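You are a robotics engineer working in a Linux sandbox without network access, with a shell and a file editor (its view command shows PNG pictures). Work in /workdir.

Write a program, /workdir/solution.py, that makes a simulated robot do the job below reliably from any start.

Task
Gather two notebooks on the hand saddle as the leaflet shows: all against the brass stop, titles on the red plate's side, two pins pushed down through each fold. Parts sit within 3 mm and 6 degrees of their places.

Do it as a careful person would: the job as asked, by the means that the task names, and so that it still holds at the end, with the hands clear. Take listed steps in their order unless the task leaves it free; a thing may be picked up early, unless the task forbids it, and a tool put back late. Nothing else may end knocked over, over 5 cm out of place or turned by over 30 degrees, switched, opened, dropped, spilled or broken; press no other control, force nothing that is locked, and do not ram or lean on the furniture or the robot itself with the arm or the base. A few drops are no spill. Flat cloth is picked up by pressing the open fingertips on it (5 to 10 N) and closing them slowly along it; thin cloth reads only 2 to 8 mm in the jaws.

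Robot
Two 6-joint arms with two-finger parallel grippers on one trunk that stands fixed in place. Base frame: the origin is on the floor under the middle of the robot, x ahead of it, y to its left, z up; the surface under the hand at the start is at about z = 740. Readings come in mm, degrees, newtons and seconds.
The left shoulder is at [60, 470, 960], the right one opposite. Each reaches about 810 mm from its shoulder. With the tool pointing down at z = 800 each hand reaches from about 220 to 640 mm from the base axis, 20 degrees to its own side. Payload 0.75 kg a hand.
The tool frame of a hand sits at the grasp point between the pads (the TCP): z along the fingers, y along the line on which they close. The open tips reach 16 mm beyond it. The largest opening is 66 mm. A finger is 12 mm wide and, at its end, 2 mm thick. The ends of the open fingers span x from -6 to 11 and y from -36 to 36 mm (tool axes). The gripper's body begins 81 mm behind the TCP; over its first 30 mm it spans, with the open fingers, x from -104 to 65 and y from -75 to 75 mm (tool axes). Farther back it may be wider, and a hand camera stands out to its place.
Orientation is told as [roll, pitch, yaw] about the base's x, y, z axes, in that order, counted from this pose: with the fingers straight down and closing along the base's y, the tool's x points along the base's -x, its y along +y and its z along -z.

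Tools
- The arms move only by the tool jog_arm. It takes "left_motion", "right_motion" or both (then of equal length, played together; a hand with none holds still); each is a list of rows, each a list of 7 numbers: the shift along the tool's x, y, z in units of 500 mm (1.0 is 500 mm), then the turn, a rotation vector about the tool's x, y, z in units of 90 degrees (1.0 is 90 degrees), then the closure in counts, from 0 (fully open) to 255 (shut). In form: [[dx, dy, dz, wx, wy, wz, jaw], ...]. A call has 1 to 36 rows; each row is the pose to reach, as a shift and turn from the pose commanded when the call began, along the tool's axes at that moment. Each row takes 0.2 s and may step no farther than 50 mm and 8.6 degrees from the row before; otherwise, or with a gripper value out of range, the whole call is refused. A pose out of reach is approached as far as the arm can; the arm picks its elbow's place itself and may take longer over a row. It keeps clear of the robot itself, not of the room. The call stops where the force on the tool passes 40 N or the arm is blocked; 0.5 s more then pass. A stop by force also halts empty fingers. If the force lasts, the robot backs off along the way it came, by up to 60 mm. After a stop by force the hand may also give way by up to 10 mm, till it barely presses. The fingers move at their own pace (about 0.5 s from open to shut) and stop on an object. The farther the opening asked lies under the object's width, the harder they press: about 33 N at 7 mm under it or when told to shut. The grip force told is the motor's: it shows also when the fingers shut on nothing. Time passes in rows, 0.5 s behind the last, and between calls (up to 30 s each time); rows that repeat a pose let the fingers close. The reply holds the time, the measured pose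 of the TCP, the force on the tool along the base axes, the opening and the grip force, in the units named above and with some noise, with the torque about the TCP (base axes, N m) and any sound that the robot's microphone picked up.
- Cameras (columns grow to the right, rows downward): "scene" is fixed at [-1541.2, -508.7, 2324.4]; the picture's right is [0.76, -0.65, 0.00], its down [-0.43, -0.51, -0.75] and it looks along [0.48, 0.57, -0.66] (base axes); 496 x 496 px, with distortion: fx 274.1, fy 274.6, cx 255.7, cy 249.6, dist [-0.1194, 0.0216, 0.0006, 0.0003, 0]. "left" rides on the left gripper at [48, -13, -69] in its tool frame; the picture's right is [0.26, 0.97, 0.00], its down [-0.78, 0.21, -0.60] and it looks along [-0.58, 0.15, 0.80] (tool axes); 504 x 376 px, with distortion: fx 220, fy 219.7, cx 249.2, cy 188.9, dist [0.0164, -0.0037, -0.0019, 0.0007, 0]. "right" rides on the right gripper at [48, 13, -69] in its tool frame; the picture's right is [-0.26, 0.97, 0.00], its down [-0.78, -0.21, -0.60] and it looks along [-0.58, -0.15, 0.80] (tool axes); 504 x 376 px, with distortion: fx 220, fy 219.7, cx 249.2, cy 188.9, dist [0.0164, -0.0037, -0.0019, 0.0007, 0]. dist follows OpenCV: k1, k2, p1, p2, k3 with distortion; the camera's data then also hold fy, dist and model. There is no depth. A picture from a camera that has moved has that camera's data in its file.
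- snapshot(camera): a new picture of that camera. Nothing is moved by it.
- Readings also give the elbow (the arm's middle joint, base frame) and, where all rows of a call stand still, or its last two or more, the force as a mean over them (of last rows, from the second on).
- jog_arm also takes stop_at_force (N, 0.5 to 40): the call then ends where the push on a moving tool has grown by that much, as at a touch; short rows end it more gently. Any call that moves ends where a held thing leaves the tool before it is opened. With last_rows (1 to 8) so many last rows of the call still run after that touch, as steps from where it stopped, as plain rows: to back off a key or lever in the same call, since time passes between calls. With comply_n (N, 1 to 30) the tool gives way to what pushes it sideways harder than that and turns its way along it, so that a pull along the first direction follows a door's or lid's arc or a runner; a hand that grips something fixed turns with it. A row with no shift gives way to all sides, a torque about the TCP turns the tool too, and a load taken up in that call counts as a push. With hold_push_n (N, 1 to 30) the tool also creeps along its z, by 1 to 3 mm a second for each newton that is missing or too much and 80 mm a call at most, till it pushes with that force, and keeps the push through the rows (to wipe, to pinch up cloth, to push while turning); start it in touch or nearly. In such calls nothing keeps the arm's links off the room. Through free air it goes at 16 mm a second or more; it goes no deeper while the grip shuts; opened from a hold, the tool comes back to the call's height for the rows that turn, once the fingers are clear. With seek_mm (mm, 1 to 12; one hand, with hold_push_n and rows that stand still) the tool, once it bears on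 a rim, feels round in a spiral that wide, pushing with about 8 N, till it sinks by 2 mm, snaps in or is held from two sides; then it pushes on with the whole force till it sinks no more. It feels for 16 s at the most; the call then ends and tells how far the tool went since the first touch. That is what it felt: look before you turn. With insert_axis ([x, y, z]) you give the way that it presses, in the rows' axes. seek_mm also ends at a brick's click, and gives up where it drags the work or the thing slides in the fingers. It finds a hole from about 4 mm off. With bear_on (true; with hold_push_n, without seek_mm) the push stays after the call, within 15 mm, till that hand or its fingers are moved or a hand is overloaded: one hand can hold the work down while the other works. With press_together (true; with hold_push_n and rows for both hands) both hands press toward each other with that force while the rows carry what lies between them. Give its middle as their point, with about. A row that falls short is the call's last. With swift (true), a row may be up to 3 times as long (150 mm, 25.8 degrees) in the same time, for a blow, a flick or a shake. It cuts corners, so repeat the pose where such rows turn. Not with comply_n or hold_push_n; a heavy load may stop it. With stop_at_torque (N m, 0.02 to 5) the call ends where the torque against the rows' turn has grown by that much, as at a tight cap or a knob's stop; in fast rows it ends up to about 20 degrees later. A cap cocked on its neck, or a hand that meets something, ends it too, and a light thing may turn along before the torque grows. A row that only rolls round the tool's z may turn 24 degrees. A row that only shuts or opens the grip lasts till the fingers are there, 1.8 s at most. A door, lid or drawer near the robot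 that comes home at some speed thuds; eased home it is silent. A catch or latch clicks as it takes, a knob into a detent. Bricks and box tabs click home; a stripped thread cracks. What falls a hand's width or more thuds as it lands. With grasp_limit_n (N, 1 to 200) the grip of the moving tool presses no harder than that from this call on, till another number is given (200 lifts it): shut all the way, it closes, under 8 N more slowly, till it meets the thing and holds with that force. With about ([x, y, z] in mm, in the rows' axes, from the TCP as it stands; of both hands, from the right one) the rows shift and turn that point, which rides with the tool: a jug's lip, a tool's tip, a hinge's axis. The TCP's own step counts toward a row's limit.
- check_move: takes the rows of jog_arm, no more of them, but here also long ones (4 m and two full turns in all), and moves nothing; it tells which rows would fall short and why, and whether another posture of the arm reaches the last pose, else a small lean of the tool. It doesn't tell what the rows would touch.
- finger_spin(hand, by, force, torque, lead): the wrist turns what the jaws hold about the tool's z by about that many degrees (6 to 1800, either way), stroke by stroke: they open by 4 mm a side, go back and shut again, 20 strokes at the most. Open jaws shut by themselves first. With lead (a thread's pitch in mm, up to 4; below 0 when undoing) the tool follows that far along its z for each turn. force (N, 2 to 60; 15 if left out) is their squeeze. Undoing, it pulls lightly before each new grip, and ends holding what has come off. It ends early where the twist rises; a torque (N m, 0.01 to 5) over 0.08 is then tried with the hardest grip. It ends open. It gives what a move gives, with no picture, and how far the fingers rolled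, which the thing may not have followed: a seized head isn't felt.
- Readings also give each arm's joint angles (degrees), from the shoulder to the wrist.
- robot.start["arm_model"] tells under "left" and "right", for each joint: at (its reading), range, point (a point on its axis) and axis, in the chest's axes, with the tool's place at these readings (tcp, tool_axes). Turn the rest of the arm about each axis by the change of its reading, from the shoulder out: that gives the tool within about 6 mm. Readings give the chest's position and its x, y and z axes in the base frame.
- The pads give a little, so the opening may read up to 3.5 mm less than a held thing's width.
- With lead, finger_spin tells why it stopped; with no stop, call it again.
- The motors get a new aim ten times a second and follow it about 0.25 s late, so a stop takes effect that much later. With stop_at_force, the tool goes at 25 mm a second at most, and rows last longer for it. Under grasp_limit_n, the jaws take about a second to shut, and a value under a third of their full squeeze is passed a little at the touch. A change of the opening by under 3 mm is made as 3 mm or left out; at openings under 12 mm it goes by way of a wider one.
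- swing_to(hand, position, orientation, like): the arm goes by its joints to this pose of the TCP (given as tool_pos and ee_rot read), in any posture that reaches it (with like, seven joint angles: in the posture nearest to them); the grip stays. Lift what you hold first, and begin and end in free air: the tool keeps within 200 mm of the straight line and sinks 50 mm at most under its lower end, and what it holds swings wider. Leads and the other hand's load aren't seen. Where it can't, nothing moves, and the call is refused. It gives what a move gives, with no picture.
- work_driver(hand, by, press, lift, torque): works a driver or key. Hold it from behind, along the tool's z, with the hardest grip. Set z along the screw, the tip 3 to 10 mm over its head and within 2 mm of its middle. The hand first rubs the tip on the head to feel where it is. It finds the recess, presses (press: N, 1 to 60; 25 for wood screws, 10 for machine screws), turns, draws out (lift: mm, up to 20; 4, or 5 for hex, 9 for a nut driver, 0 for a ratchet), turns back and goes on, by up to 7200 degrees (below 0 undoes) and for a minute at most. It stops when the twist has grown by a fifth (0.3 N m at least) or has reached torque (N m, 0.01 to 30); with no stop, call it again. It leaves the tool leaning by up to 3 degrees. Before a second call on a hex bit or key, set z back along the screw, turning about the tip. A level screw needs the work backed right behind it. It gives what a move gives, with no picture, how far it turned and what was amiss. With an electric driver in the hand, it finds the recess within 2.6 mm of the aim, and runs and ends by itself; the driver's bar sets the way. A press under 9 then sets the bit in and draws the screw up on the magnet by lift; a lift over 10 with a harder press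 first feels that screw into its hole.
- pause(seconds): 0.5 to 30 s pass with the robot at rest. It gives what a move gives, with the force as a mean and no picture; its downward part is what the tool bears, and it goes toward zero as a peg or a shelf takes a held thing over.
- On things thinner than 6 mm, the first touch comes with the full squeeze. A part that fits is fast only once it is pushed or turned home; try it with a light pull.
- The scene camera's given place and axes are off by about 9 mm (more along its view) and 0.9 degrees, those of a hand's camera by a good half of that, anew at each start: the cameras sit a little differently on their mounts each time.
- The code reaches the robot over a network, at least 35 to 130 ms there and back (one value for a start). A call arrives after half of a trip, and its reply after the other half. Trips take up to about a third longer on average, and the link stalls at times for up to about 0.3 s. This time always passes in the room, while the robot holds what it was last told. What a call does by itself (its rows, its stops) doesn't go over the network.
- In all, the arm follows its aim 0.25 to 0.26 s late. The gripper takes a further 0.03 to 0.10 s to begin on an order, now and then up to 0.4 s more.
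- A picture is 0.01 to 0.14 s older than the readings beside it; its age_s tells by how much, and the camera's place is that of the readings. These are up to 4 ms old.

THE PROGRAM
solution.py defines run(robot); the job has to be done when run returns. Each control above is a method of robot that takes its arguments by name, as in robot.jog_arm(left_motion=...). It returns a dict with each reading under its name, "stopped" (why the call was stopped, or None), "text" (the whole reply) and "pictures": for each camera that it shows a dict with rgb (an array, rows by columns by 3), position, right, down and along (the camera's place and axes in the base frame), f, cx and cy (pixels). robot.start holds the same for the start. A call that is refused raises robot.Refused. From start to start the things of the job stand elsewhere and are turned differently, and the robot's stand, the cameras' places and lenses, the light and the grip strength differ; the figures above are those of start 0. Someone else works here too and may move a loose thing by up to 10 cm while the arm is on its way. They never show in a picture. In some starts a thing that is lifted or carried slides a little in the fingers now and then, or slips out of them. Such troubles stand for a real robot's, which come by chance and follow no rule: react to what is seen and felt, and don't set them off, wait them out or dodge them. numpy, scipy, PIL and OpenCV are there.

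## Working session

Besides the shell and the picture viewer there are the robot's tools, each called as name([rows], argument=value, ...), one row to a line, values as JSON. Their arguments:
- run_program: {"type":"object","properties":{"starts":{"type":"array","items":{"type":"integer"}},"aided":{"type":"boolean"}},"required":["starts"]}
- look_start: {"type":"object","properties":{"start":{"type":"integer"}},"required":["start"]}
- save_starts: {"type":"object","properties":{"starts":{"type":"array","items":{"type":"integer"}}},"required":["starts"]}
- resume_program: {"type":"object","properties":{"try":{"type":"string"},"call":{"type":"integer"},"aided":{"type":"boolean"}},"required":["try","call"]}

Start 0 reads:
time: 0.0
left_tool_pos: [282.4, 56.8, 1043.8]
left_ee_rot: [0.7, 0.5, -0.1]
left_wrist_force: [-0.2, -0.3, -0.3]
left_wrist_torque: [0.02, -0.02, 0.01]
left_opening: 66.0
left_finger_force: 0.1
left_joint angles: [61.7, 23.5, 0.0, 60.4, 0.1, 97.0, 61.5]
left_elbow: [143.2, 316.9, 1211.1]
right_tool_pos: [332.8, -252.2, 1074.1]
right_ee_rot: [-0.4, 0.6, 0.1]
right_wrist_force: [-0.5, -0.2, -0.8]
right_wrist_torque: [0.02, 0.02, 0.01]
right_opening: 66.0
right_finger_force: 0.1
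right_joint angles: [38.5, -1.5, 0.0, 89.2, 0.1, 93.1, 38.4]
right_elbow: [101.1, -438.0, 1261.2]
chest position: [0.1, 0.0, 960.0]
chest axes: [[1.0, 0.0004, 0.0], [-0.0004, 1.0, 0.0], [0.0, 0.0, 1.0]]
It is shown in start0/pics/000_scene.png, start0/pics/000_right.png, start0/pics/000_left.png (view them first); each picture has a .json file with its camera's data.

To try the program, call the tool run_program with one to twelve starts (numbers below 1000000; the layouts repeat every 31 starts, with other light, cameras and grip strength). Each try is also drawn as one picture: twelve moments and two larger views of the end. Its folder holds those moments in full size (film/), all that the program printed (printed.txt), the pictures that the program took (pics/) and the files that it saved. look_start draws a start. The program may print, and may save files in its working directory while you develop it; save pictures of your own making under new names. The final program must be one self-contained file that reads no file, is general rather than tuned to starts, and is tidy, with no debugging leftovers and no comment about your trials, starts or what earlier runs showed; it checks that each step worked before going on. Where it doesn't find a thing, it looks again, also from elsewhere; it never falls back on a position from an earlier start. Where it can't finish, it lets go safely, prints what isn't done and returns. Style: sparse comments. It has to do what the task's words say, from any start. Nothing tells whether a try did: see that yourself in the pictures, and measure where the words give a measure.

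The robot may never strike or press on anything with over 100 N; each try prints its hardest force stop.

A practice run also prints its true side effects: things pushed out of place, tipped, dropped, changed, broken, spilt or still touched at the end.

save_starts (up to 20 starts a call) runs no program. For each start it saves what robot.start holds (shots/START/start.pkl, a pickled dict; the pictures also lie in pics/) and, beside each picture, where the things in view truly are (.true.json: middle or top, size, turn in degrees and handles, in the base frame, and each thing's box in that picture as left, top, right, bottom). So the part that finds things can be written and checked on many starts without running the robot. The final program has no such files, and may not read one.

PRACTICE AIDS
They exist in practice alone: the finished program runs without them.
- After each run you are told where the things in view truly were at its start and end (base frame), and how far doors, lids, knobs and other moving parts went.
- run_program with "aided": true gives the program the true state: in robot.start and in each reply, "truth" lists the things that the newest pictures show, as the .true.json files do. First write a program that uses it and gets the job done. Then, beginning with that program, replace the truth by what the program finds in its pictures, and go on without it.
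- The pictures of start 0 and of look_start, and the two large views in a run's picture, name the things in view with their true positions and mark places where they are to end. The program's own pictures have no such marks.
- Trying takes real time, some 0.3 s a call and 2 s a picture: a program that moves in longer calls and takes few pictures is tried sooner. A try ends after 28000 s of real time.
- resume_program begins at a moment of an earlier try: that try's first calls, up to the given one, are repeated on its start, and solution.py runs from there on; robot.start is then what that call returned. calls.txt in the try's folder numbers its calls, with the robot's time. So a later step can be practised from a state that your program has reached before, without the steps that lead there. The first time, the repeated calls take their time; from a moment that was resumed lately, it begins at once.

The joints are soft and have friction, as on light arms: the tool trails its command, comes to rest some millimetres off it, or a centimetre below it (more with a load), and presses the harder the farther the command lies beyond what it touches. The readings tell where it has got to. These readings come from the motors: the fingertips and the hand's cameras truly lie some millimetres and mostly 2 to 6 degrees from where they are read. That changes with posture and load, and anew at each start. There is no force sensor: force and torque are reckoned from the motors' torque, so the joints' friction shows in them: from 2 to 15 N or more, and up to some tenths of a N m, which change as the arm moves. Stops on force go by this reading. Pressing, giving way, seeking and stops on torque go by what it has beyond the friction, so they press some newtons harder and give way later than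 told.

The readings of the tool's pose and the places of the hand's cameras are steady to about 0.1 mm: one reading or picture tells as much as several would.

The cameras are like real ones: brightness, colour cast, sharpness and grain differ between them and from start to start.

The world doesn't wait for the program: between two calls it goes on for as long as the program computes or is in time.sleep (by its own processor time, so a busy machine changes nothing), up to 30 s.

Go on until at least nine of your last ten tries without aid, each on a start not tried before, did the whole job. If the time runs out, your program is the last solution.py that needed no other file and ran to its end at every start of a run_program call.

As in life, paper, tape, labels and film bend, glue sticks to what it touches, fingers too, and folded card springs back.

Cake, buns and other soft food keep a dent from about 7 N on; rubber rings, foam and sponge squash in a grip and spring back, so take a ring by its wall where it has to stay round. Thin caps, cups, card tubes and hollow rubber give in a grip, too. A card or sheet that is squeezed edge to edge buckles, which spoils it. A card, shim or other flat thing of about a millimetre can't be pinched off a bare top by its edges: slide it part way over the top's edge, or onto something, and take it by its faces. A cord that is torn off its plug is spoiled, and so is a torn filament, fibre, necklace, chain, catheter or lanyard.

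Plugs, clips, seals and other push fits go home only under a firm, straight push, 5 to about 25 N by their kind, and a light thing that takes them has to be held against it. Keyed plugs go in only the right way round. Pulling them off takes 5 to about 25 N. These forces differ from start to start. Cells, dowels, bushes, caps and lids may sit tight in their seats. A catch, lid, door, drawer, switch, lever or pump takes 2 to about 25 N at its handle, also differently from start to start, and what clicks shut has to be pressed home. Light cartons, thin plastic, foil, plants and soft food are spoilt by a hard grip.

```bash
cd /workdir; ls -laR . | head -50; cat start0/pics/*.json; nproc; free -g; python3 -c "import cv2, scipy, numpy; print(cv2.__version__, scipy.__version__, numpy.__version__)"
```

```text
.:
total 16
drwxr-xr-x  4 agent agent 4096 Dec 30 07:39 .
drwxr-xr-x 22 root  root  4096 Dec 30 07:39 ..
drwxr-xr-x  2 agent agent 4096 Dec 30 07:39 pics
drwxr-xr-x  3 agent agent 4096 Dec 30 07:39 start0

./pics:
total 8
drwxr-xr-x 2 agent agent 4096 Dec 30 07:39 .
drwxr-xr-x 4 agent agent 4096 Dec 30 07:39 ..

./start0:
total 12
drwxr-xr-x 3 agent agent 4096 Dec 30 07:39 .
drwxr-xr-x 4 agent agent 4096 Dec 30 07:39 ..
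drwxr-xr-x 2 agent agent 4096 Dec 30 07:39 pics

./start0/pics:
total 980
drwxr-xr-x 2 agent agent   4096 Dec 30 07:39 .
drwxr-xr-x 3 agent agent   4096 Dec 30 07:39 ..
-rw-r--r-- 1 agent agent    274 Jan  1  1970 000_left.json
-rw-r--r-- 1 agent agent 297158 Jan  1  1970 000_left.png
-rw-r--r-- 1 agent agent    278 Jan  1  1970 000_right.json
-rw-r--r-- 1 agent agent 268210 Jan  1  1970 000_right.png
-rw-r--r-- 1 agent agent    277 Jan  1  1970 000_scene.json
-rw-r--r-- 1 agent agent 412574 Jan  1  1970 000_scene.png
{"position": [234.2, 42.5, 1113.1], "right": [-0.2558, 0.9666, 0.0139], "down": [0.7807, 0.1982, 0.5927], "along": [0.5702, 0.1625, -0.8053], "f": 220.0, "cx": 249.2, "cy": 188.9, "fy": 219.7, "dist": [0.0164, -0.0037, -0.0019, 0.0007, 0], "model": "radial", "age_s": 0.113}{"position": [285.2, -239.6, 1144.9], "right": [0.2525, 0.9675, -0.0094], "down": [0.7824, -0.1985, 0.5903], "along": [0.5693, -0.1564, -0.8071], "f": 220.0, "cx": 249.2, "cy": 188.9, "fy": 219.7, "dist": [0.0164, -0.0037, -0.0019, 0.0007, 0], "model": "radial", "age_s": 0.094}{"position": [-1541.2, -508.7, 2324.4], "right": [0.7619, -0.6477, 0.0], "down": [-0.4297, -0.5054, -0.7483], "along": [0.4847, 0.5701, -0.6634], "f": 274.1, "cx": 255.7, "cy": 249.6, "fy": 274.6, "dist": [-0.1194, 0.0216, 0.0006, 0.0003, 0], "model": "radial", "age_s": 0.093}2
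               total        used        free      shared  buff/cache   available
Mem:               3           0           3           0           0           3
Swap:              0           0           0
4.12.0 1.16.1 2.3.5
```

View /workdir/start0/pics/000_scene.png

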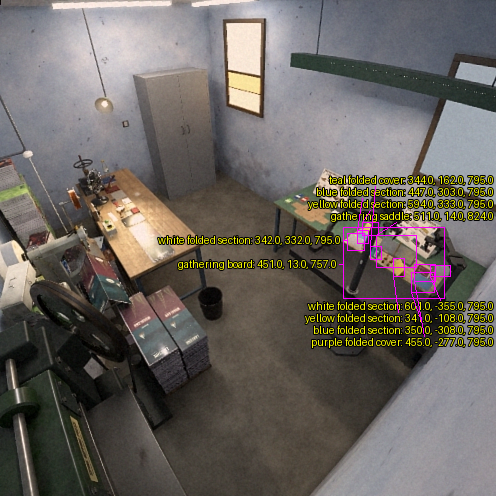

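View /workdir/start0/pics/000_right.png

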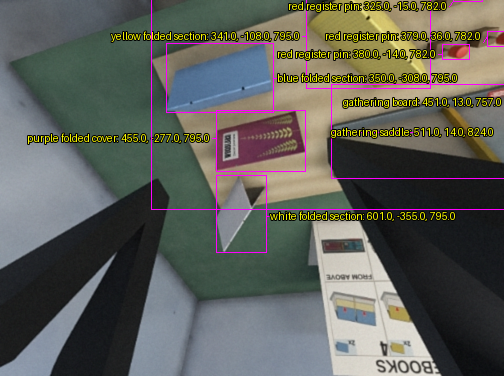

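View /workdir/start0/pics/000_left.png

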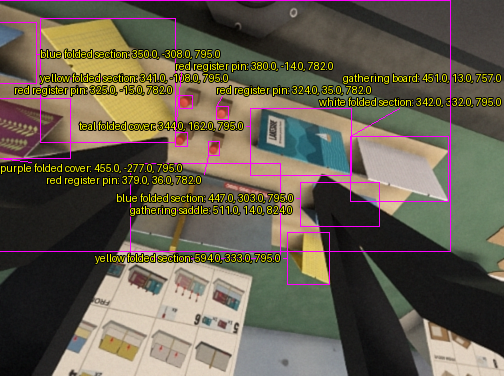

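save_starts(starts=[0,1,2,3,4,5,6,7,8,9,10,11,12,13,14,15,16,17,18,19])

```text
shots/0: start.pkl, pics/000_scene.true.json, pics/000_right.true.json, pics/000_left.true.json
shots/1: start.pkl, pics/000_scene.true.json, pics/000_right.true.json, pics/000_left.true.json
shots/2: start.pkl, pics/000_scene.true.json, pics/000_right.true.json, pics/000_left.true.json
shots/3: start.pkl, pics/000_scene.true.json, pics/000_right.true.json, pics/000_left.true.json
shots/4: start.pkl, pics/000_scene.true.json, pics/000_right.true.json, pics/000_left.true.json
shots/5: start.pkl, pics/000_scene.true.json, pics/000_right.true.json, pics/000_left.true.json
shots/6: start.pkl, pics/000_scene.true.json, pics/000_right.true.json, pics/000_left.true.json
shots/7: start.pkl, pics/000_scene.true.json, pics/000_right.true.json, pics/000_left.true.json
shots/8: start.pkl, pics/000_scene.true.json, pics/000_right.true.json, pics/000_left.true.json
shots/9: start.pkl, pics/000_scene.true.json, pics/000_right.true.json, pics/000_left.true.json
shots/10: start.pkl, pics/000_scene.true.json, pics/000_right.true.json, pics/000_left.true.json
shots/11: start.pkl, pics/000_scene.true.json, pics/000_right.true.json, pics/000_left.true.json
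shots/12: start.pkl, pics/000_scene.true.json, pics/000_right.true.json, pics/000_left.true.json
shots/13: start.pkl, pics/000_scene.true.json, pics/000_right.true.json, pics/000_left.true.json
shots/14: start.pkl, pics/000_scene.true.json, pics/000_right.true.json, pics/000_left.true.json
shots/15: start.pkl, pics/000_scene.true.json, pics/000_right.true.json, pics/000_left.true.json
shots/16: start.pkl, pics/000_scene.true.json, pics/000_right.true.json, pics/000_left.true.json
shots/17: start.pkl, pics/000_scene.true.json, pics/000_right.true.json, pics/000_left.true.json
shots/18: start.pkl, pics/000_scene.true.json, pics/000_right.true.json, pics/000_left.true.json
shots/19: start.pkl, pics/000_scene.true.json, pics/000_right.true.json, pics/000_left.true.json
```

look_start(start=1)

```text
time: 0.0
left_tool_pos: [341.4, 89.3, 1042.9]
left_ee_rot: [0.8, 0.5, -0.3]
left_wrist_force: [-0.5, -0.3, 0.9]
left_wrist_torque: [0.04, 0.0, 0.0]
left_opening: 65.9
left_finger_force: 0.0
left_joint angles: [53.5, 24.5, 0.0, 58.9, 0.0, 97.5, 53.2]
left_elbow: [166.0, 325.9, 1208.0]
right_tool_pos: [442.8, -335.7, 1049.4]
right_ee_rot: [0.0, 0.7, 0.1]
right_wrist_force: [-0.1, -0.2, 0.0]
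right_wrist_torque: [-0.01, -0.01, 0.0]
right_opening: 65.9
right_finger_force: 0.1
right_joint angles: [19.2, 9.5, 0.0, 80.0, 0.2, 91.3, 19.0]
right_elbow: [162.0, -434.0, 1246.0]
chest position: [-0.0, 0.0, 960.0]
chest axes: [[1.0, 0.0, 0.0], [0.0, 1.0, 0.0], [0.0, 0.0, 1.0]]
head pan, tilt: [2.7, 55.9]
pictures: runs/002_start1/pics/000_scene.png, runs/002_start1/pics/000_right.png, runs/002_start1/pics/000_left.png
```

```bash
cd /workdir; ls -R shots/0 runs; for f in shots/0/pics/*.true.json; do echo $f; cat $f; echo; done; python3 -c "
import pickle
d=pickle.load(open('shots/0/start.pkl','rb'))
for k,v in d.items():
    if k=='pictures':
        for c,p in v.items(): print(c,{a:(b.shape if hasattr(b,'shape') else b) for a,b in p.items()})
    else: print(k,repr(v))
"
```

```text
runs:
002_start1

runs/002_start1:
pics

runs/002_start1/pics:
000_left.json
000_left.png
000_right.json
000_right.png
000_scene.json
000_scene.png

shots/0:
pics
start.pkl

shots/0/pics:
000_left.json
000_left.png
000_left.true.json
000_right.json
000_right.png
000_right.true.json
000_scene.json
000_scene.png
000_scene.true.json
shots/0/pics/000_left.true.json
{"time_s": 0.0, "things": [{"name": "gathering saddle", "centre": [511.0, 14.0, 824.0], "size": [330.0, 110.0, 144.0], "yaw": -89.0, "tilt": 0, "foot_top_z": [752.0, 896.0], "box": [130, 163, 280, 258]}, {"name": "white folded section", "centre": [342.0, 332.0, 795.0], "size": [140.0, 65.0, 86.0], "yaw": -89.0, "tilt": 0, "foot_top_z": [752.0, 838.0], "box": [350, 136, 448, 201]}, {"name": "white folded section", "centre": [601.0, -355.0, 795.0], "size": [140.0, 65.0, 86.0], "yaw": -39.0, "tilt": 0, "foot_top_z": [752.0, 838.0]}, {"name": "yellow folded section", "centre": [341.0, -108.0, 795.0], "size": [140.0, 65.0, 86.0], "yaw":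 42.0, "tilt": 0, "foot_top_z": [752.0, 838.0], "box": [40, 18, 175, 142]}, {"name": "yellow folded section", "centre": [594.0, 333.0, 795.0], "size": [140.0, 65.0, 86.0], "yaw": 75.0, "tilt": 0, "foot_top_z": [752.0, 838.0], "box": [287, 232, 329, 284]}, {"name": "blue folded section", "centre": [447.0, 303.0, 795.0], "size": [140.0, 65.0, 86.0], "yaw": -89.0, "tilt": 0, "foot_top_z": [752.0, 838.0], "box": [300, 182, 379, 226]}, {"name": "blue folded section", "centre": [350.0, -308.0, 795.0], "size": [140.0, 65.0, 86.0], "yaw": -89.0, "tilt": 0, "foot_top_z": [752.0, 838.0], "box": [-8, 22, 36, 83]}, {"name": "teal folded cover", "centre": [344.0, 162.0, 795.0], "size": [140.0, 64.0, 86.0], "yaw": -89.0, "tilt": 0, "foot_top_z": [752.0, 838.0], "box": [250, 108, 351, 175]}, {"name": "purple folded cover", "centre": [455.0, -277.0, 795.0], "size": [140.0, 64.0, 86.0], "yaw": -89.0, "tilt": 0, "foot_top_z": [752.0, 838.0], "box": [-7, 98, 70, 158]}, {"name": "red register pin", "centre": [324.0, 35.0, 782.0], "size": [13.0, 13.0, 60.0], "yaw": -89.0, "tilt": 3, "foot_top_z": [751.0, 812.0], "box": [216, 106, 228, 119]}, {"name": "red register pin", "centre": [325.0, -15.0, 782.0], "size": [13.0, 13.0, 60.0], "yaw": -89.0, "tilt": 3, "foot_top_z": [751.0, 813.0], "box": [179, 95, 192, 108]}, {"name": "red register pin", "centre": [379.0, 36.0, 782.0], "size": [13.0, 13.0, 60.0], "yaw": -89.0, "tilt": 3, "foot_top_z": [751.0, 813.0], "box": [208, 141, 219, 155]}, {"name": "red register pin", "centre": [380.0, -14.0, 782.0], "size": [13.0, 13.0, 60.0], "yaw": -89.0, "tilt": 3, "foot_top_z": [751.0, 812.0], "box": [175, 132, 187, 146]}, {"name": "gathering board", "centre": [451.0, 13.0, 757.0], "size": [840.0, 320.0, 34.0], "yaw": -89.0, "tilt": 0, "foot_top_z": [740.0, 774.0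], "box": [-8, 0, 450, 251]}]}
shots/0/pics/000_right.true.json
{"time_s": 0.0, "things": [{"name": "gathering saddle", "centre": [511.0, 14.0, 824.0], "size": [330.0, 110.0, 144.0], "yaw": -89.0, "tilt": 0, "foot_top_z": [752.0, 896.0], "box": [331, 84, 507, 178]}, {"name": "white folded section", "centre": [342.0, 332.0, 795.0], "size": [140.0, 65.0, 86.0], "yaw": -89.0, "tilt": 0, "foot_top_z": [752.0, 838.0]}, {"name": "white folded section", "centre": [601.0, -355.0, 795.0], "size": [140.0, 65.0, 86.0], "yaw": -39.0, "tilt": 0, "foot_top_z": [752.0, 838.0], "box": [216, 175, 266, 252]}, {"name": "yellow folded section", "centre": [341.0, -108.0, 795.0], "size": [140.0, 65.0, 86.0], "yaw": 42.0, "tilt": 0, "foot_top_z": [752.0, 838.0], "box": [306, -4, 430, 88]}, {"name": "yellow folded section", "centre": [594.0, 333.0, 795.0], "size": [140.0, 65.0, 86.0], "yaw": 75.0, "tilt": 0, "foot_top_z": [752.0, 838.0]}, {"name": "blue folded section", "centre": [447.0, 303.0, 795.0], "size": [140.0, 65.0, 86.0], "yaw": -89.0, "tilt": 0, "foot_top_z": [752.0, 838.0]}, {"name": "blue folded section", "centre": [350.0, -308.0, 795.0], "size": [140.0, 65.0, 86.0], "yaw": -89.0, "tilt": 0, "foot_top_z": [752.0, 838.0], "box": [166, 43, 273, 112]}, {"name": "teal folded cover", "centre": [344.0, 162.0, 795.0], "size": [140.0, 64.0, 86.0], "yaw": -89.0, "tilt": 0, "foot_top_z": [752.0, 838.0]}, {"name": "purple folded cover", "centre": [455.0, -277.0, 795.0], "size": [140.0, 64.0, 86.0], "yaw": -89.0, "tilt": 0, "foot_top_z": [752.0, 838.0], "box": [216, 110, 305, 171]}, {"name": "red register pin", "centre": [324.0, 35.0, 782.0], "size": [13.0, 13.0, 60.0], "yaw": -89.0, "tilt": 3, "foot_top_z": [751.0, 812.0]}, {"name": "red register pin", "centre": [325.0, -15.0, 782.0], "size":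 [13.0, 13.0, 60.0], "yaw": -89.0, "tilt": 3, "foot_top_z": [751.0, 813.0], "box": [453, -4, 482, 1]}, {"name": "red register pin", "centre": [379.0, 36.0, 782.0], "size": [13.0, 13.0, 60.0], "yaw": -89.0, "tilt": 3, "foot_top_z": [751.0, 813.0], "box": [487, 31, 507, 46]}, {"name": "red register pin", "centre": [380.0, -14.0, 782.0], "size": [13.0, 13.0, 60.0], "yaw": -89.0, "tilt": 3, "foot_top_z": [751.0, 812.0], "box": [442, 44, 469, 59]}, {"name": "gathering board", "centre": [451.0, 13.0, 757.0], "size": [840.0, 320.0, 34.0], "yaw": -89.0, "tilt": 0, "foot_top_z": [740.0, 774.0], "box": [151, -4, 508, 209]}]}
shots/0/pics/000_scene.true.json
{"time_s": 0.0, "things": [{"name": "gathering saddle", "centre": [511.0, 14.0, 824.0], "size": [330.0, 110.0, 144.0], "yaw": -89.0, "tilt": 0, "foot_top_z": [752.0, 896.0], "box": [376, 235, 416, 267]}, {"name": "white folded section", "centre": [342.0, 332.0, 795.0], "size": [140.0, 65.0, 86.0], "yaw": -89.0, "tilt": 0, "foot_top_z": [752.0, 838.0], "box": [347, 233, 364, 250]}, {"name": "white folded section", "centre": [601.0, -355.0, 795.0], "size": [140.0, 65.0, 86.0], "yaw": -39.0, "tilt": 0, "foot_top_z": [752.0, 838.0], "box": [430, 265, 450, 276]}, {"name": "yellow folded section", "centre": [341.0, -108.0, 795.0], "size": [140.0, 65.0, 86.0], "yaw": 42.0, "tilt": 0, "foot_top_z": [752.0, 838.0], "box": [393, 258, 404, 276]}, {"name": "yellow folded section", "centre": [594.0, 333.0, 795.0], "size": [140.0, 65.0, 86.0], "yaw": 75.0, "tilt": 0, "foot_top_z": [752.0, 838.0], "box": [362, 222, 378, 235]}, {"name": "blue folded section", "centre": [447.0, 303.0, 795.0], "size": [140.0, 65.0, 86.0], "yaw": -89.0, "tilt": 0, "foot_top_z": [752.0, 838.0], "box": [357, 230, 368, 243]}, {"name": "blue folded section", "centre":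 [350.0, -308.0, 795.0], "size": [140.0, 65.0, 86.0], "yaw": -89.0, "tilt": 0, "foot_top_z": [752.0, 838.0], "box": [411, 272, 434, 292]}, {"name": "teal folded cover", "centre": [344.0, 162.0, 795.0], "size": [140.0, 64.0, 86.0], "yaw": -89.0, "tilt": 0, "foot_top_z": [752.0, 838.0], "box": [370, 246, 381, 259]}, {"name": "purple folded cover", "centre": [455.0, -277.0, 795.0], "size": [140.0, 64.0, 86.0], "yaw": -89.0, "tilt": 0, "foot_top_z": [752.0, 838.0], "box": [414, 264, 435, 281]}, {"name": "red register pin", "centre": [324.0, 35.0, 782.0], "size": [13.0, 13.0, 60.0], "yaw": -89.0, "tilt": 3, "foot_top_z": [751.0, 812.0]}, {"name": "red register pin", "centre": [325.0, -15.0, 782.0], "size": [13.0, 13.0, 60.0], "yaw": -89.0, "tilt": 3, "foot_top_z": [751.0, 813.0]}, {"name": "red register pin", "centre": [379.0, 36.0, 782.0], "size": [13.0, 13.0, 60.0], "yaw": -89.0, "tilt": 3, "foot_top_z": [751.0, 813.0]}, {"name": "red register pin", "centre": [380.0, -14.0, 782.0], "size": [13.0, 13.0, 60.0], "yaw": -89.0, "tilt": 3, "foot_top_z": [751.0, 812.0]}, {"name": "gathering board", "centre": [451.0, 13.0, 757.0], "size": [840.0, 320.0, 34.0], "yaw": -89.0, "tilt": 0, "foot_top_z": [740.0, 774.0], "box": [343, 227, 444, 298]}]}
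stopped None
text 'time: 0.0\nleft_tool_pos: [282.4, 56.8, 1043.8]\nleft_ee_rot: [0.7, 0.5, -0.1]\nleft_wrist_force: [-0.2, -0.3, -0.3]\nleft_wrist_torque: [0.02, -0.02, 0.01]\nleft_opening: 66.0\nleft_finger_force: 0.1\nleft_joint angles: [61.7, 23.5, 0.0, 60.4, 0.1, 97.0, 61.5]\nleft_elbow: [143.2, 316.9, 1211.1]\nright_tool_pos: [332.8, -252.2, 1074.1]\nright_ee_rot: [-0.4, 0.6, 0.1]\nright_wrist_force: [-0.5, -0.2, -0.8]\nright_wrist_torque: [0.02, 0.02, 0.01]\nright_opening: 66.0\nright_finger_force: 0.1\nright_joint angles: [38.5, -1.5, 0.0, 89.2, 0.1, 93.1, 38.4]\nright_elbow: [101.1, -438.0, 1261.2]\nchest position: [0.1, 0.0, 960.0]\nchest axes: [[1.0, 0.0004, 0.0], [-0.0004, 1.0, 0.0], [0.0, 0.0, 1.0]]'
time 0.0
left_tool_pos [282.4, 56.8, 1043.8]
left_ee_rot [0.7, 0.5, -0.1]
left_wrist_force [-0.2, -0.3, -0.3]
left_wrist_torque [0.02, -0.02, 0.01]
left_opening 66.0
left_finger_force 0.1
left_joint angles [61.7, 23.5, 0.0, 60.4, 0.1, 97.0, 61.5]
left_elbow [143.2, 316.9, 1211.1]
right_tool_pos [332.8, -252.2, 1074.1]
right_ee_rot [-0.4, 0.6, 0.1]
right_wrist_force [-0.5, -0.2, -0.8]
right_wrist_torque [0.02, 0.02, 0.01]
right_opening 66.0
right_finger_force 0.1
right_joint angles [38.5, -1.5, 0.0, 89.2, 0.1, 93.1, 38.4]
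right_elbow [101.1, -438.0, 1261.2]
chest position [0.1, 0.0, 960.0]
chest axes [[1.0, 0.0004, 0.0], [-0.0004, 1.0, 0.0], [0.0, 0.0, 1.0]]
scene {'position': (3,), 'right': (3,), 'down': (3,), 'along': (3,), 'f': 274.1, 'cx': 255.7, 'cy': 249.6, 'fy': 274.6, 'dist': (5,), 'model': 'radial', 'age_s': 0.093, 'rgb': (496, 496, 3)}
right {'position': (3,), 'right': (3,), 'down': (3,), 'along': (3,), 'f': 220.0, 'cx': 249.2, 'cy': 188.9, 'fy': 219.7, 'dist': (5,), 'model': 'radial', 'age_s': 0.094, 'rgb': (376, 504, 3)}
left {'position': (3,), 'right': (3,), 'down': (3,), 'along': (3,), 'f': 220.0, 'cx': 249.2, 'cy': 188.9, 'fy': 219.7, 'dist': (5,), 'model': 'radial', 'age_s': 0.113, 'rgb': (376, 504, 3)}
arm_model {'left': {'at': [61.67, 23.48, 0.0, 60.38, 0.12, 97.0, 61.54], 'range': [[-175.0, 175.0], [-104.0, 70.0], [0.0, 0.0], [2.0, 178.0], [-175.0, 175.0], [-105.0, 126.0], [-175.0, 175.0]], 'point': [[60.0, 470.0, -48.0], [60.0, 470.0, 0.0], [60.0, 470.0, 0.0], [142.6, 316.7, 251.4], [237.0, 141.7, 272.8], [284.2, 54.1, 283.5], [283.2, 55.4, 178.8]], 'axis': [[0.0, 0.0, -1.0], [0.8803, 0.4745, 0.0], [0.0, 0.0, 0.0], [0.8803, 0.4745, 0.0], [-0.4718, 0.8752, -0.107], [0.8804, 0.4743, -0.002], [0.0089, -0.0123, 0.9999]], 'slides': [False, False, False, False, False, False, False], 'tcp': [282.5, 56.6, 83.8], 'tool_axes': [[-1.0, 0.0018, 0.0082], [0.0019, 0.9999, 0.0123], [-0.0081, 0.0123, -0.9999]]}, 'right': {'at': [38.52, -1.5, 0.0, 89.16, 0.09, 93.06, 38.39], 'range': [[-175.0, 175.0], [-104.0, 70.0], [0.0, 0.0], [2.0, 178.0], [-175.0, 175.0], [-105.0, 126.0], [-175.0, 175.0]], 'point': [[60.0, -470.0, -48.0], [60.0, -470.0, 0.0], [60.0, -470.0, 0.0], [100.4, -437.8, 301.5], [256.8, -313.4, 309.6], [335.0, -251.1, 313.7], [333.8, -251.8, 209.0]], 'axis': [[0.0, 0.0, 1.0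], [-0.6228, 0.7824, 0.0], [0.0, 0.0, 0.0], [-0.6228, 0.7824, 0.0], [0.7818, 0.6222, 0.0408], [-0.6228, 0.7824, 0.0016], [-0.0108, -0.0065, -0.9999]], 'slides': [False, False, False, False, False, False, False], 'tcp': [332.9, -252.4, 114.0], 'tool_axes': [[-0.9999, -0.0015, 0.01], [-0.0016, 1.0, -0.0065], [-0.01, -0.0065, -0.9999]]}}
```

View /workdir/runs/002_start1/pics/000_left.png

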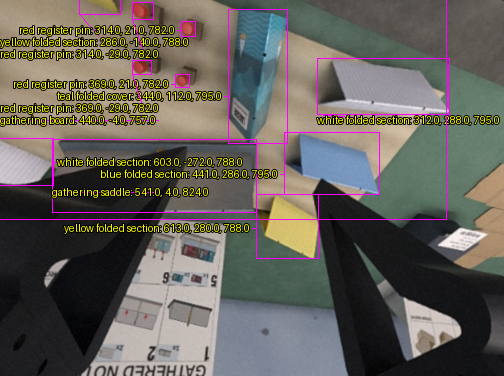

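save_starts(starts=[20,21,22,23,24,25,26,27,28,29,30])

```text
shots/20: start.pkl, pics/000_scene.true.json, pics/000_right.true.json, pics/000_left.true.json
shots/21: start.pkl, pics/000_scene.true.json, pics/000_right.true.json, pics/000_left.true.json
shots/22: start.pkl, pics/000_scene.true.json, pics/000_right.true.json, pics/000_left.true.json
shots/23: start.pkl, pics/000_scene.true.json, pics/000_right.true.json, pics/000_left.true.json
shots/24: start.pkl, pics/000_scene.true.json, pics/000_right.true.json, pics/000_left.true.json
shots/25: start.pkl, pics/000_scene.true.json, pics/000_right.true.json, pics/000_left.true.json
shots/26: start.pkl, pics/000_scene.true.json, pics/000_right.true.json, pics/000_left.true.json
shots/27: start.pkl, pics/000_scene.true.json, pics/000_right.true.json, pics/000_left.true.json
shots/28: start.pkl, pics/000_scene.true.json, pics/000_right.true.json, pics/000_left.true.json
shots/29: start.pkl, pics/000_scene.true.json, pics/000_right.true.json, pics/000_left.true.json
shots/30: start.pkl, pics/000_scene.true.json, pics/000_right.true.json, pics/000_left.true.json
```

```bash
cd /workdir; cat > stats.py <<'E'
import json,glob,pickle
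for s in range(31):
    try: t=json.load(open(f'shots/{s}/pics/000_scene.true.json'))['things']
    except Exception as e: print(s,e); continue
    d=pickle.load(open(f'shots/{s}/start.pkl','rb'))
    names=set()
    allt={}
    for c in ('scene','left','right'):
        for x in json.load(open(f'shots/{s}/pics/000_{c}.true.json'))['things']:
            allt[(x['name'],tuple(x['centre']))]=x
    print('==',s,d['left_tool_pos'],d['right_tool_pos'],d['chest position'],d['pictures']['scene']['position'])
    for x in allt.values():
        print('   ',x['name'],[int(v) for v in x['centre']],[int(v) for v in x['size']],x['yaw'],x['tilt'],x['foot_top_z'], {k:v for k,v in x.items() if k not in('name','centre','size','yaw','tilt','foot_top_z','box')} or '')
E
python3 stats.py | head -100
python3 -c "
from PIL import Image
import numpy as np
ims=[Image.open(f'shots/{s}/pics/000_{c}.png') for s in (0,1,2) for c in ('right','left')]
W=Image.new('RGB',(504*3,376*4))
W=Image.new('RGB',(1008*2,752*3))
for i,im in enumerate(ims): W.paste(im.rotate(180).resize((1008,752),Image.LANCZOS),((1-i%2)*1008,i//2*752))
W.save('/tmp/a.png')
"
```

```text
== 0 [282.4, 56.8, 1043.8] [332.8, -252.2, 1074.1] [0.1, 0.0, 960.0] [-1541.2  -508.7  2324.4]
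    gathering saddle [511, 14, 824] [330, 110, 144] -89.0 0 [752.0, 896.0] 
    white folded section [342, 332, 795] [140, 65, 86] -89.0 0 [752.0, 838.0] 
    white folded section [601, -355, 795] [140, 65, 86] -39.0 0 [752.0, 838.0] 
    yellow folded section [341, -108, 795] [140, 65, 86] 42.0 0 [752.0, 838.0] 
    yellow folded section [594, 333, 795] [140, 65, 86] 75.0 0 [752.0, 838.0] 
    blue folded section [447, 303, 795] [140, 65, 86] -89.0 0 [752.0, 838.0] 
    blue folded section [350, -308, 795] [140, 65, 86] -89.0 0 [752.0, 838.0] 
    teal folded cover [344, 162, 795] [140, 64, 86] -89.0 0 [752.0, 838.0] 
    purple folded cover [455, -277, 795] [140, 64, 86] -89.0 0 [752.0, 838.0] 
    red register pin [324, 35, 782] [13, 13, 60] -89.0 3 [751.0, 812.0] 
    red register pin [325, -15, 782] [13, 13, 60] -89.0 3 [751.0, 813.0] 
    red register pin [379, 36, 782] [13, 13, 60] -89.0 3 [751.0, 813.0] 
    red register pin [380, -14, 782] [13, 13, 60] -89.0 3 [751.0, 812.0] 
    gathering board [451, 13, 757] [840, 320, 34] -89.0 0 [740.0, 774.0] 
== 1 [341.4, 89.3, 1042.9] [442.8, -335.7, 1049.4] [-0.0, 0.0, 960.0] [-128.8    3.7 1483.9]
    gathering saddle [541, 4, 824] [330, 110, 144] 105.0 0 [752.0, 896.0] 
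    white folded section [312, 288, 795] [140, 65, 86] -80.0 0 [752.0, 838.0] 
    white folded section [603, -272, 788] [140, 65, 86] 71.0 11 [740.0, 837.0] 
    yellow folded section [286, -140, 788] [140, 65, 86] -92.0 11 [740.0, 837.0] 
    yellow folded section [613, 280, 788] [140, 65, 86] 70.0 11 [740.0, 837.0] 
    blue folded section [441, 286, 795] [140, 65, 86] -90.0 0 [752.0, 838.0] 
    blue folded section [323, -347, 795] [140, 65, 86] -54.0 0 [752.0, 838.0] 
    teal folded cover [344, 112, 795] [140, 64, 86] 9.0 0 [752.0, 838.0] 
    purple folded cover [441, -312, 795] [140, 64, 86] 88.0 0 [752.0, 838.0] 
    red register pin [314, 21, 782] [13, 13, 60] -90.0 3 [751.0, 812.0] 
    red register pin [314, -29, 782] [13, 13, 60] -90.0 3 [752.0, 812.0] 
    red register pin [369, 21, 782] [13, 13, 60] -90.0 3 [751.0, 812.0] 
    red register pin [369, -29, 782] [13, 13, 60] -90.0 3 [751.0, 812.0] 
    gathering board [440, -4, 757] [840, 320, 34] -90.0 0 [740.0, 774.0] 
== 2 [343.5, 80.1, 1020.3] [313.2, -162.9, 1103.9] [-0.1, 0.0, 960.2] [-523.3 2485.5 2188.6]
    gathering saddle [522, 53, 824] [330, 110, 144] -85.0 0 [752.0, 896.0] 
    white folded section [330, 357, 795] [140, 65, 86] -85.0 0 [752.0, 838.0] 
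    white folded section [591, -233, 795] [140, 65, 86] -85.0 0 [752.0, 838.0] 
    yellow folded section [370, -111, 795] [140, 65, 86] -85.0 0 [752.0, 838.0] 
    yellow folded section [526, 378, 795] [140, 65, 86] 88.0 0 [752.0, 838.0] 
    blue folded section [437, 336, 795] [140, 65, 86] -85.0 0 [752.0, 838.0] 
    blue folded section [409, -350, 795] [140, 65, 86] 95.0 0 [752.0, 838.0] 
    teal folded cover [351, 164, 795] [140, 64, 86] -179.0 0 [752.0, 838.0] 
    purple folded cover [496, -216, 795] [140, 64, 86] -99.0 0 [752.0, 838.0] 
    red register pin [334, 60, 782] [13, 13, 60] -85.0 3 [751.0, 812.0] 
    red register pin [338, 11, 782] [13, 13, 60] -85.0 3 [751.0, 813.0] 
    red register pin [389, 65, 782] [13, 13, 60] -85.0 3 [751.0, 812.0] 
    red register pin [393, 15, 782] [13, 13, 60] -85.0 3 [751.0, 812.0] 
    gathering board [462, 47, 757] [840, 320, 34] -85.0 0 [740.0, 774.0] 
== 3 [351.8, 5.9, 996.6] [286.8, -207.3, 1123.8] [0.1, -0.1, 960.2] [-1762.5  -265.3  2335.7]
    gathering saddle [505, -41, 824] [330, 110, 144] -92.0 0 [752.0, 896.0] 
    white folded section [343, 345, 795] [140, 65, 86] -83.0 0 [752.0, 838.0] 
    white folded section [609, -333, 788] [140, 65, 86] 114.0 11 [740.0, 837.0] 
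    yellow folded section [357, -183, 795] [140, 65, 86] -20.0 0 [752.0, 838.0] 
    yellow folded section [615, 313, 788] [140, 65, 86] -77.0 11 [740.0, 837.0] 
    blue folded section [470, 301, 795] [140, 65, 86] 59.0 0 [752.0, 838.0] 
    blue folded section [331, -356, 795] [140, 65, 86] -92.0 0 [752.0, 838.0] 
    teal folded cover [371, 89, 795] [140, 64, 86] 69.0 0 [752.0, 838.0] 
    purple folded cover [437, -329, 795] [140, 64, 86] -92.0 0 [752.0, 838.0] 
    red register pin [320, -12, 782] [13, 13, 60] -92.0 3 [751.0, 812.0] 
    red register pin [318, -62, 782] [13, 13, 60] -92.0 3 [752.0, 812.0] 
    red register pin [375, -14, 782] [13, 13, 60] -92.0 3 [751.0, 812.0] 
    red register pin [373, -64, 782] [13, 13, 60] -92.0 3 [751.0, 813.0] 
    gathering board [445, -40, 757] [840, 320, 34] -92.0 0 [740.0, 774.0] 
== 4 [351.8, 12.6, 997.1] [292.1, -199.3, 1111.1] [-0.2, -0.1, 960.0] [-952.2 3545.6 1484.2]
    gathering saddle [497, -80, 824] [330, 110, 144] -85.0 0 [752.0, 896.0] 
    white folded section [342, 315, 795] [140, 65, 86] -90.0 0 [752.0, 838.0] 
    white folded section [615, -347, 794] [140, 65, 86] 178.0 9 [740.0, 848.0] 
    yellow folded section [325, -162, 795] [140, 65, 86] -135.0 0 [752.0, 838.0] 
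    yellow folded section [595, 343, 795] [140, 65, 86] 49.0 0 [752.0, 838.0] 
    blue folded section [448, 335, 795] [140, 65, 86] 113.0 0 [752.0, 838.0] 
    blue folded section [340, -325, 795] [140, 65, 86] -90.0 0 [752.0, 838.0] 
    teal folded cover [370, 141, 795] [140, 64, 86] -90.0 0 [752.0, 838.0] 
    purple folded cover [461, -340, 795] [140, 64, 86] -74.0 0 [752.0, 838.0] 
    red register pin [320, 19, 782] [13, 13, 60] -90.0 3 [751.0, 812.0] 
    red register pin [320, -31, 782] [13, 13, 60] -90.0 3 [751.0, 813.0] 
    red register pin [375, 19, 782] [13, 13, 60] -90.0 3 [751.0, 812.0] 
    red register pin [375, -31, 782] [13, 13, 60] -90.0 3 [751.0, 812.0] 
    gathering board [446, -5, 757] [840, 320, 34] -90.0 0 [740.0, 774.0] 
== 5 [325.6, 136.1, 1041.0] [315.1, -160.1, 1104.2] [-0.0, 0.0, 959.8] [-599.5 2431.4 2261.5]
    gathering saddle [578, 67, 824] [330, 110, 144] 118.0 0 [752.0, 896.0] 
    white folded section [374, 365, 795] [140, 65, 86] -88.0 0 [752.0, 838.0] 
    white folded section [623, -238, 795] [140, 65, 86] -92.0 0 [752.0, 838.0] 
    yellow folded section [383, -79, 795] [140, 65, 86] 85.0 0 [752.0, 838.0] 
    yellow folded section [646, 410, 788] [140, 65, 86] -82.0 11 [740.0, 837.0] 
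    blue folded section [504, 438, 795] [140, 65, 86] 101.0 0 [752.0, 838.0] 
    blue folded section [361, -316, 795] [140, 65, 86] -70.0 0 [752.0, 838.0] 
    teal folded cover [333, 169, 788] [140, 64, 86] -97.0 11 [740.0, 837.0] 
    purple folded cover [513, -349, 795] [140, 64, 86] -60.0 0 [752.0, 838.0] 
    red register pin [361, 68, 782] [13, 13, 60] -88.0 3 [751.0, 812.0] 
    red register pin [363, 18, 782] [13, 13, 60] -88.0 3 [751.0, 813.0] 
    red register pin [416, 70, 782] [13, 13, 60] -88.0 3 [751.0, 812.0] 
    red register pin [418, 20, 782] [13, 13, 60] -88.0 3 [751.0, 812.0] 
    gathering board [488, 48, 757] [840, 320, 34] -88.0 0 [740.0, 774.0] 
== 6 [276.7, 82.2, 1050.0] [353.3, -222.5, 1025.1] [-0.0, -0.2, 960.1] [-1221.9  2352.9  2132.8]
    gathering saddle [599, 48, 824] [330, 110, 144] -102.0 0 [752.0, 896.0] 
    white folded section [416, 346, 795] [140, 65, 86] -91.0 0 [752.0, 838.0] 
    white folded section [633, -271, 795] [140, 65, 86] -124.0 0 [752.0, 838.0] 
    yellow folded section [402, -69, 795] [140, 65, 86] 169.0 0 [752.0, 838.0] 
    yellow folded section [628, 352, 795] [140, 65, 86] -86.0 0 [752.0, 838.0] 
    blue folded section [520, 315, 795] [140, 65, 86] -91.0 0 [752.0, 838.0] 
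    blue folded section [427, -329, 795] [140, 65, 86] -96.0 0 [752.0, 838.0] 
    teal folded cover [405, 125, 795] [140, 64, 86] -14.0 0 [752.0, 838.0] 
    purple folded cover [515, -265, 795] [140, 64, 86] -91.0 0 [752.0, 838.0] Traceback (most recent call last):
  File "/workdir/stats.py", line 11, in <module>
    print('==',s,d['left_tool_pos'],d['right_tool_pos'],d['chest position'],d['pictures']['scene']['position'])
    ~~~~~^^^^^^^^^^^^^^^^^^^^^^^^^^^^^^^^^^^^^^^^^^^^^^^^^^^^^^^^^^^^^^^^^^^^^^^^^^^^^^^^^^^^^^^^^^^^^^^^^^^^^^
BrokenPipeError: [Errno 32] Broken pipe
```

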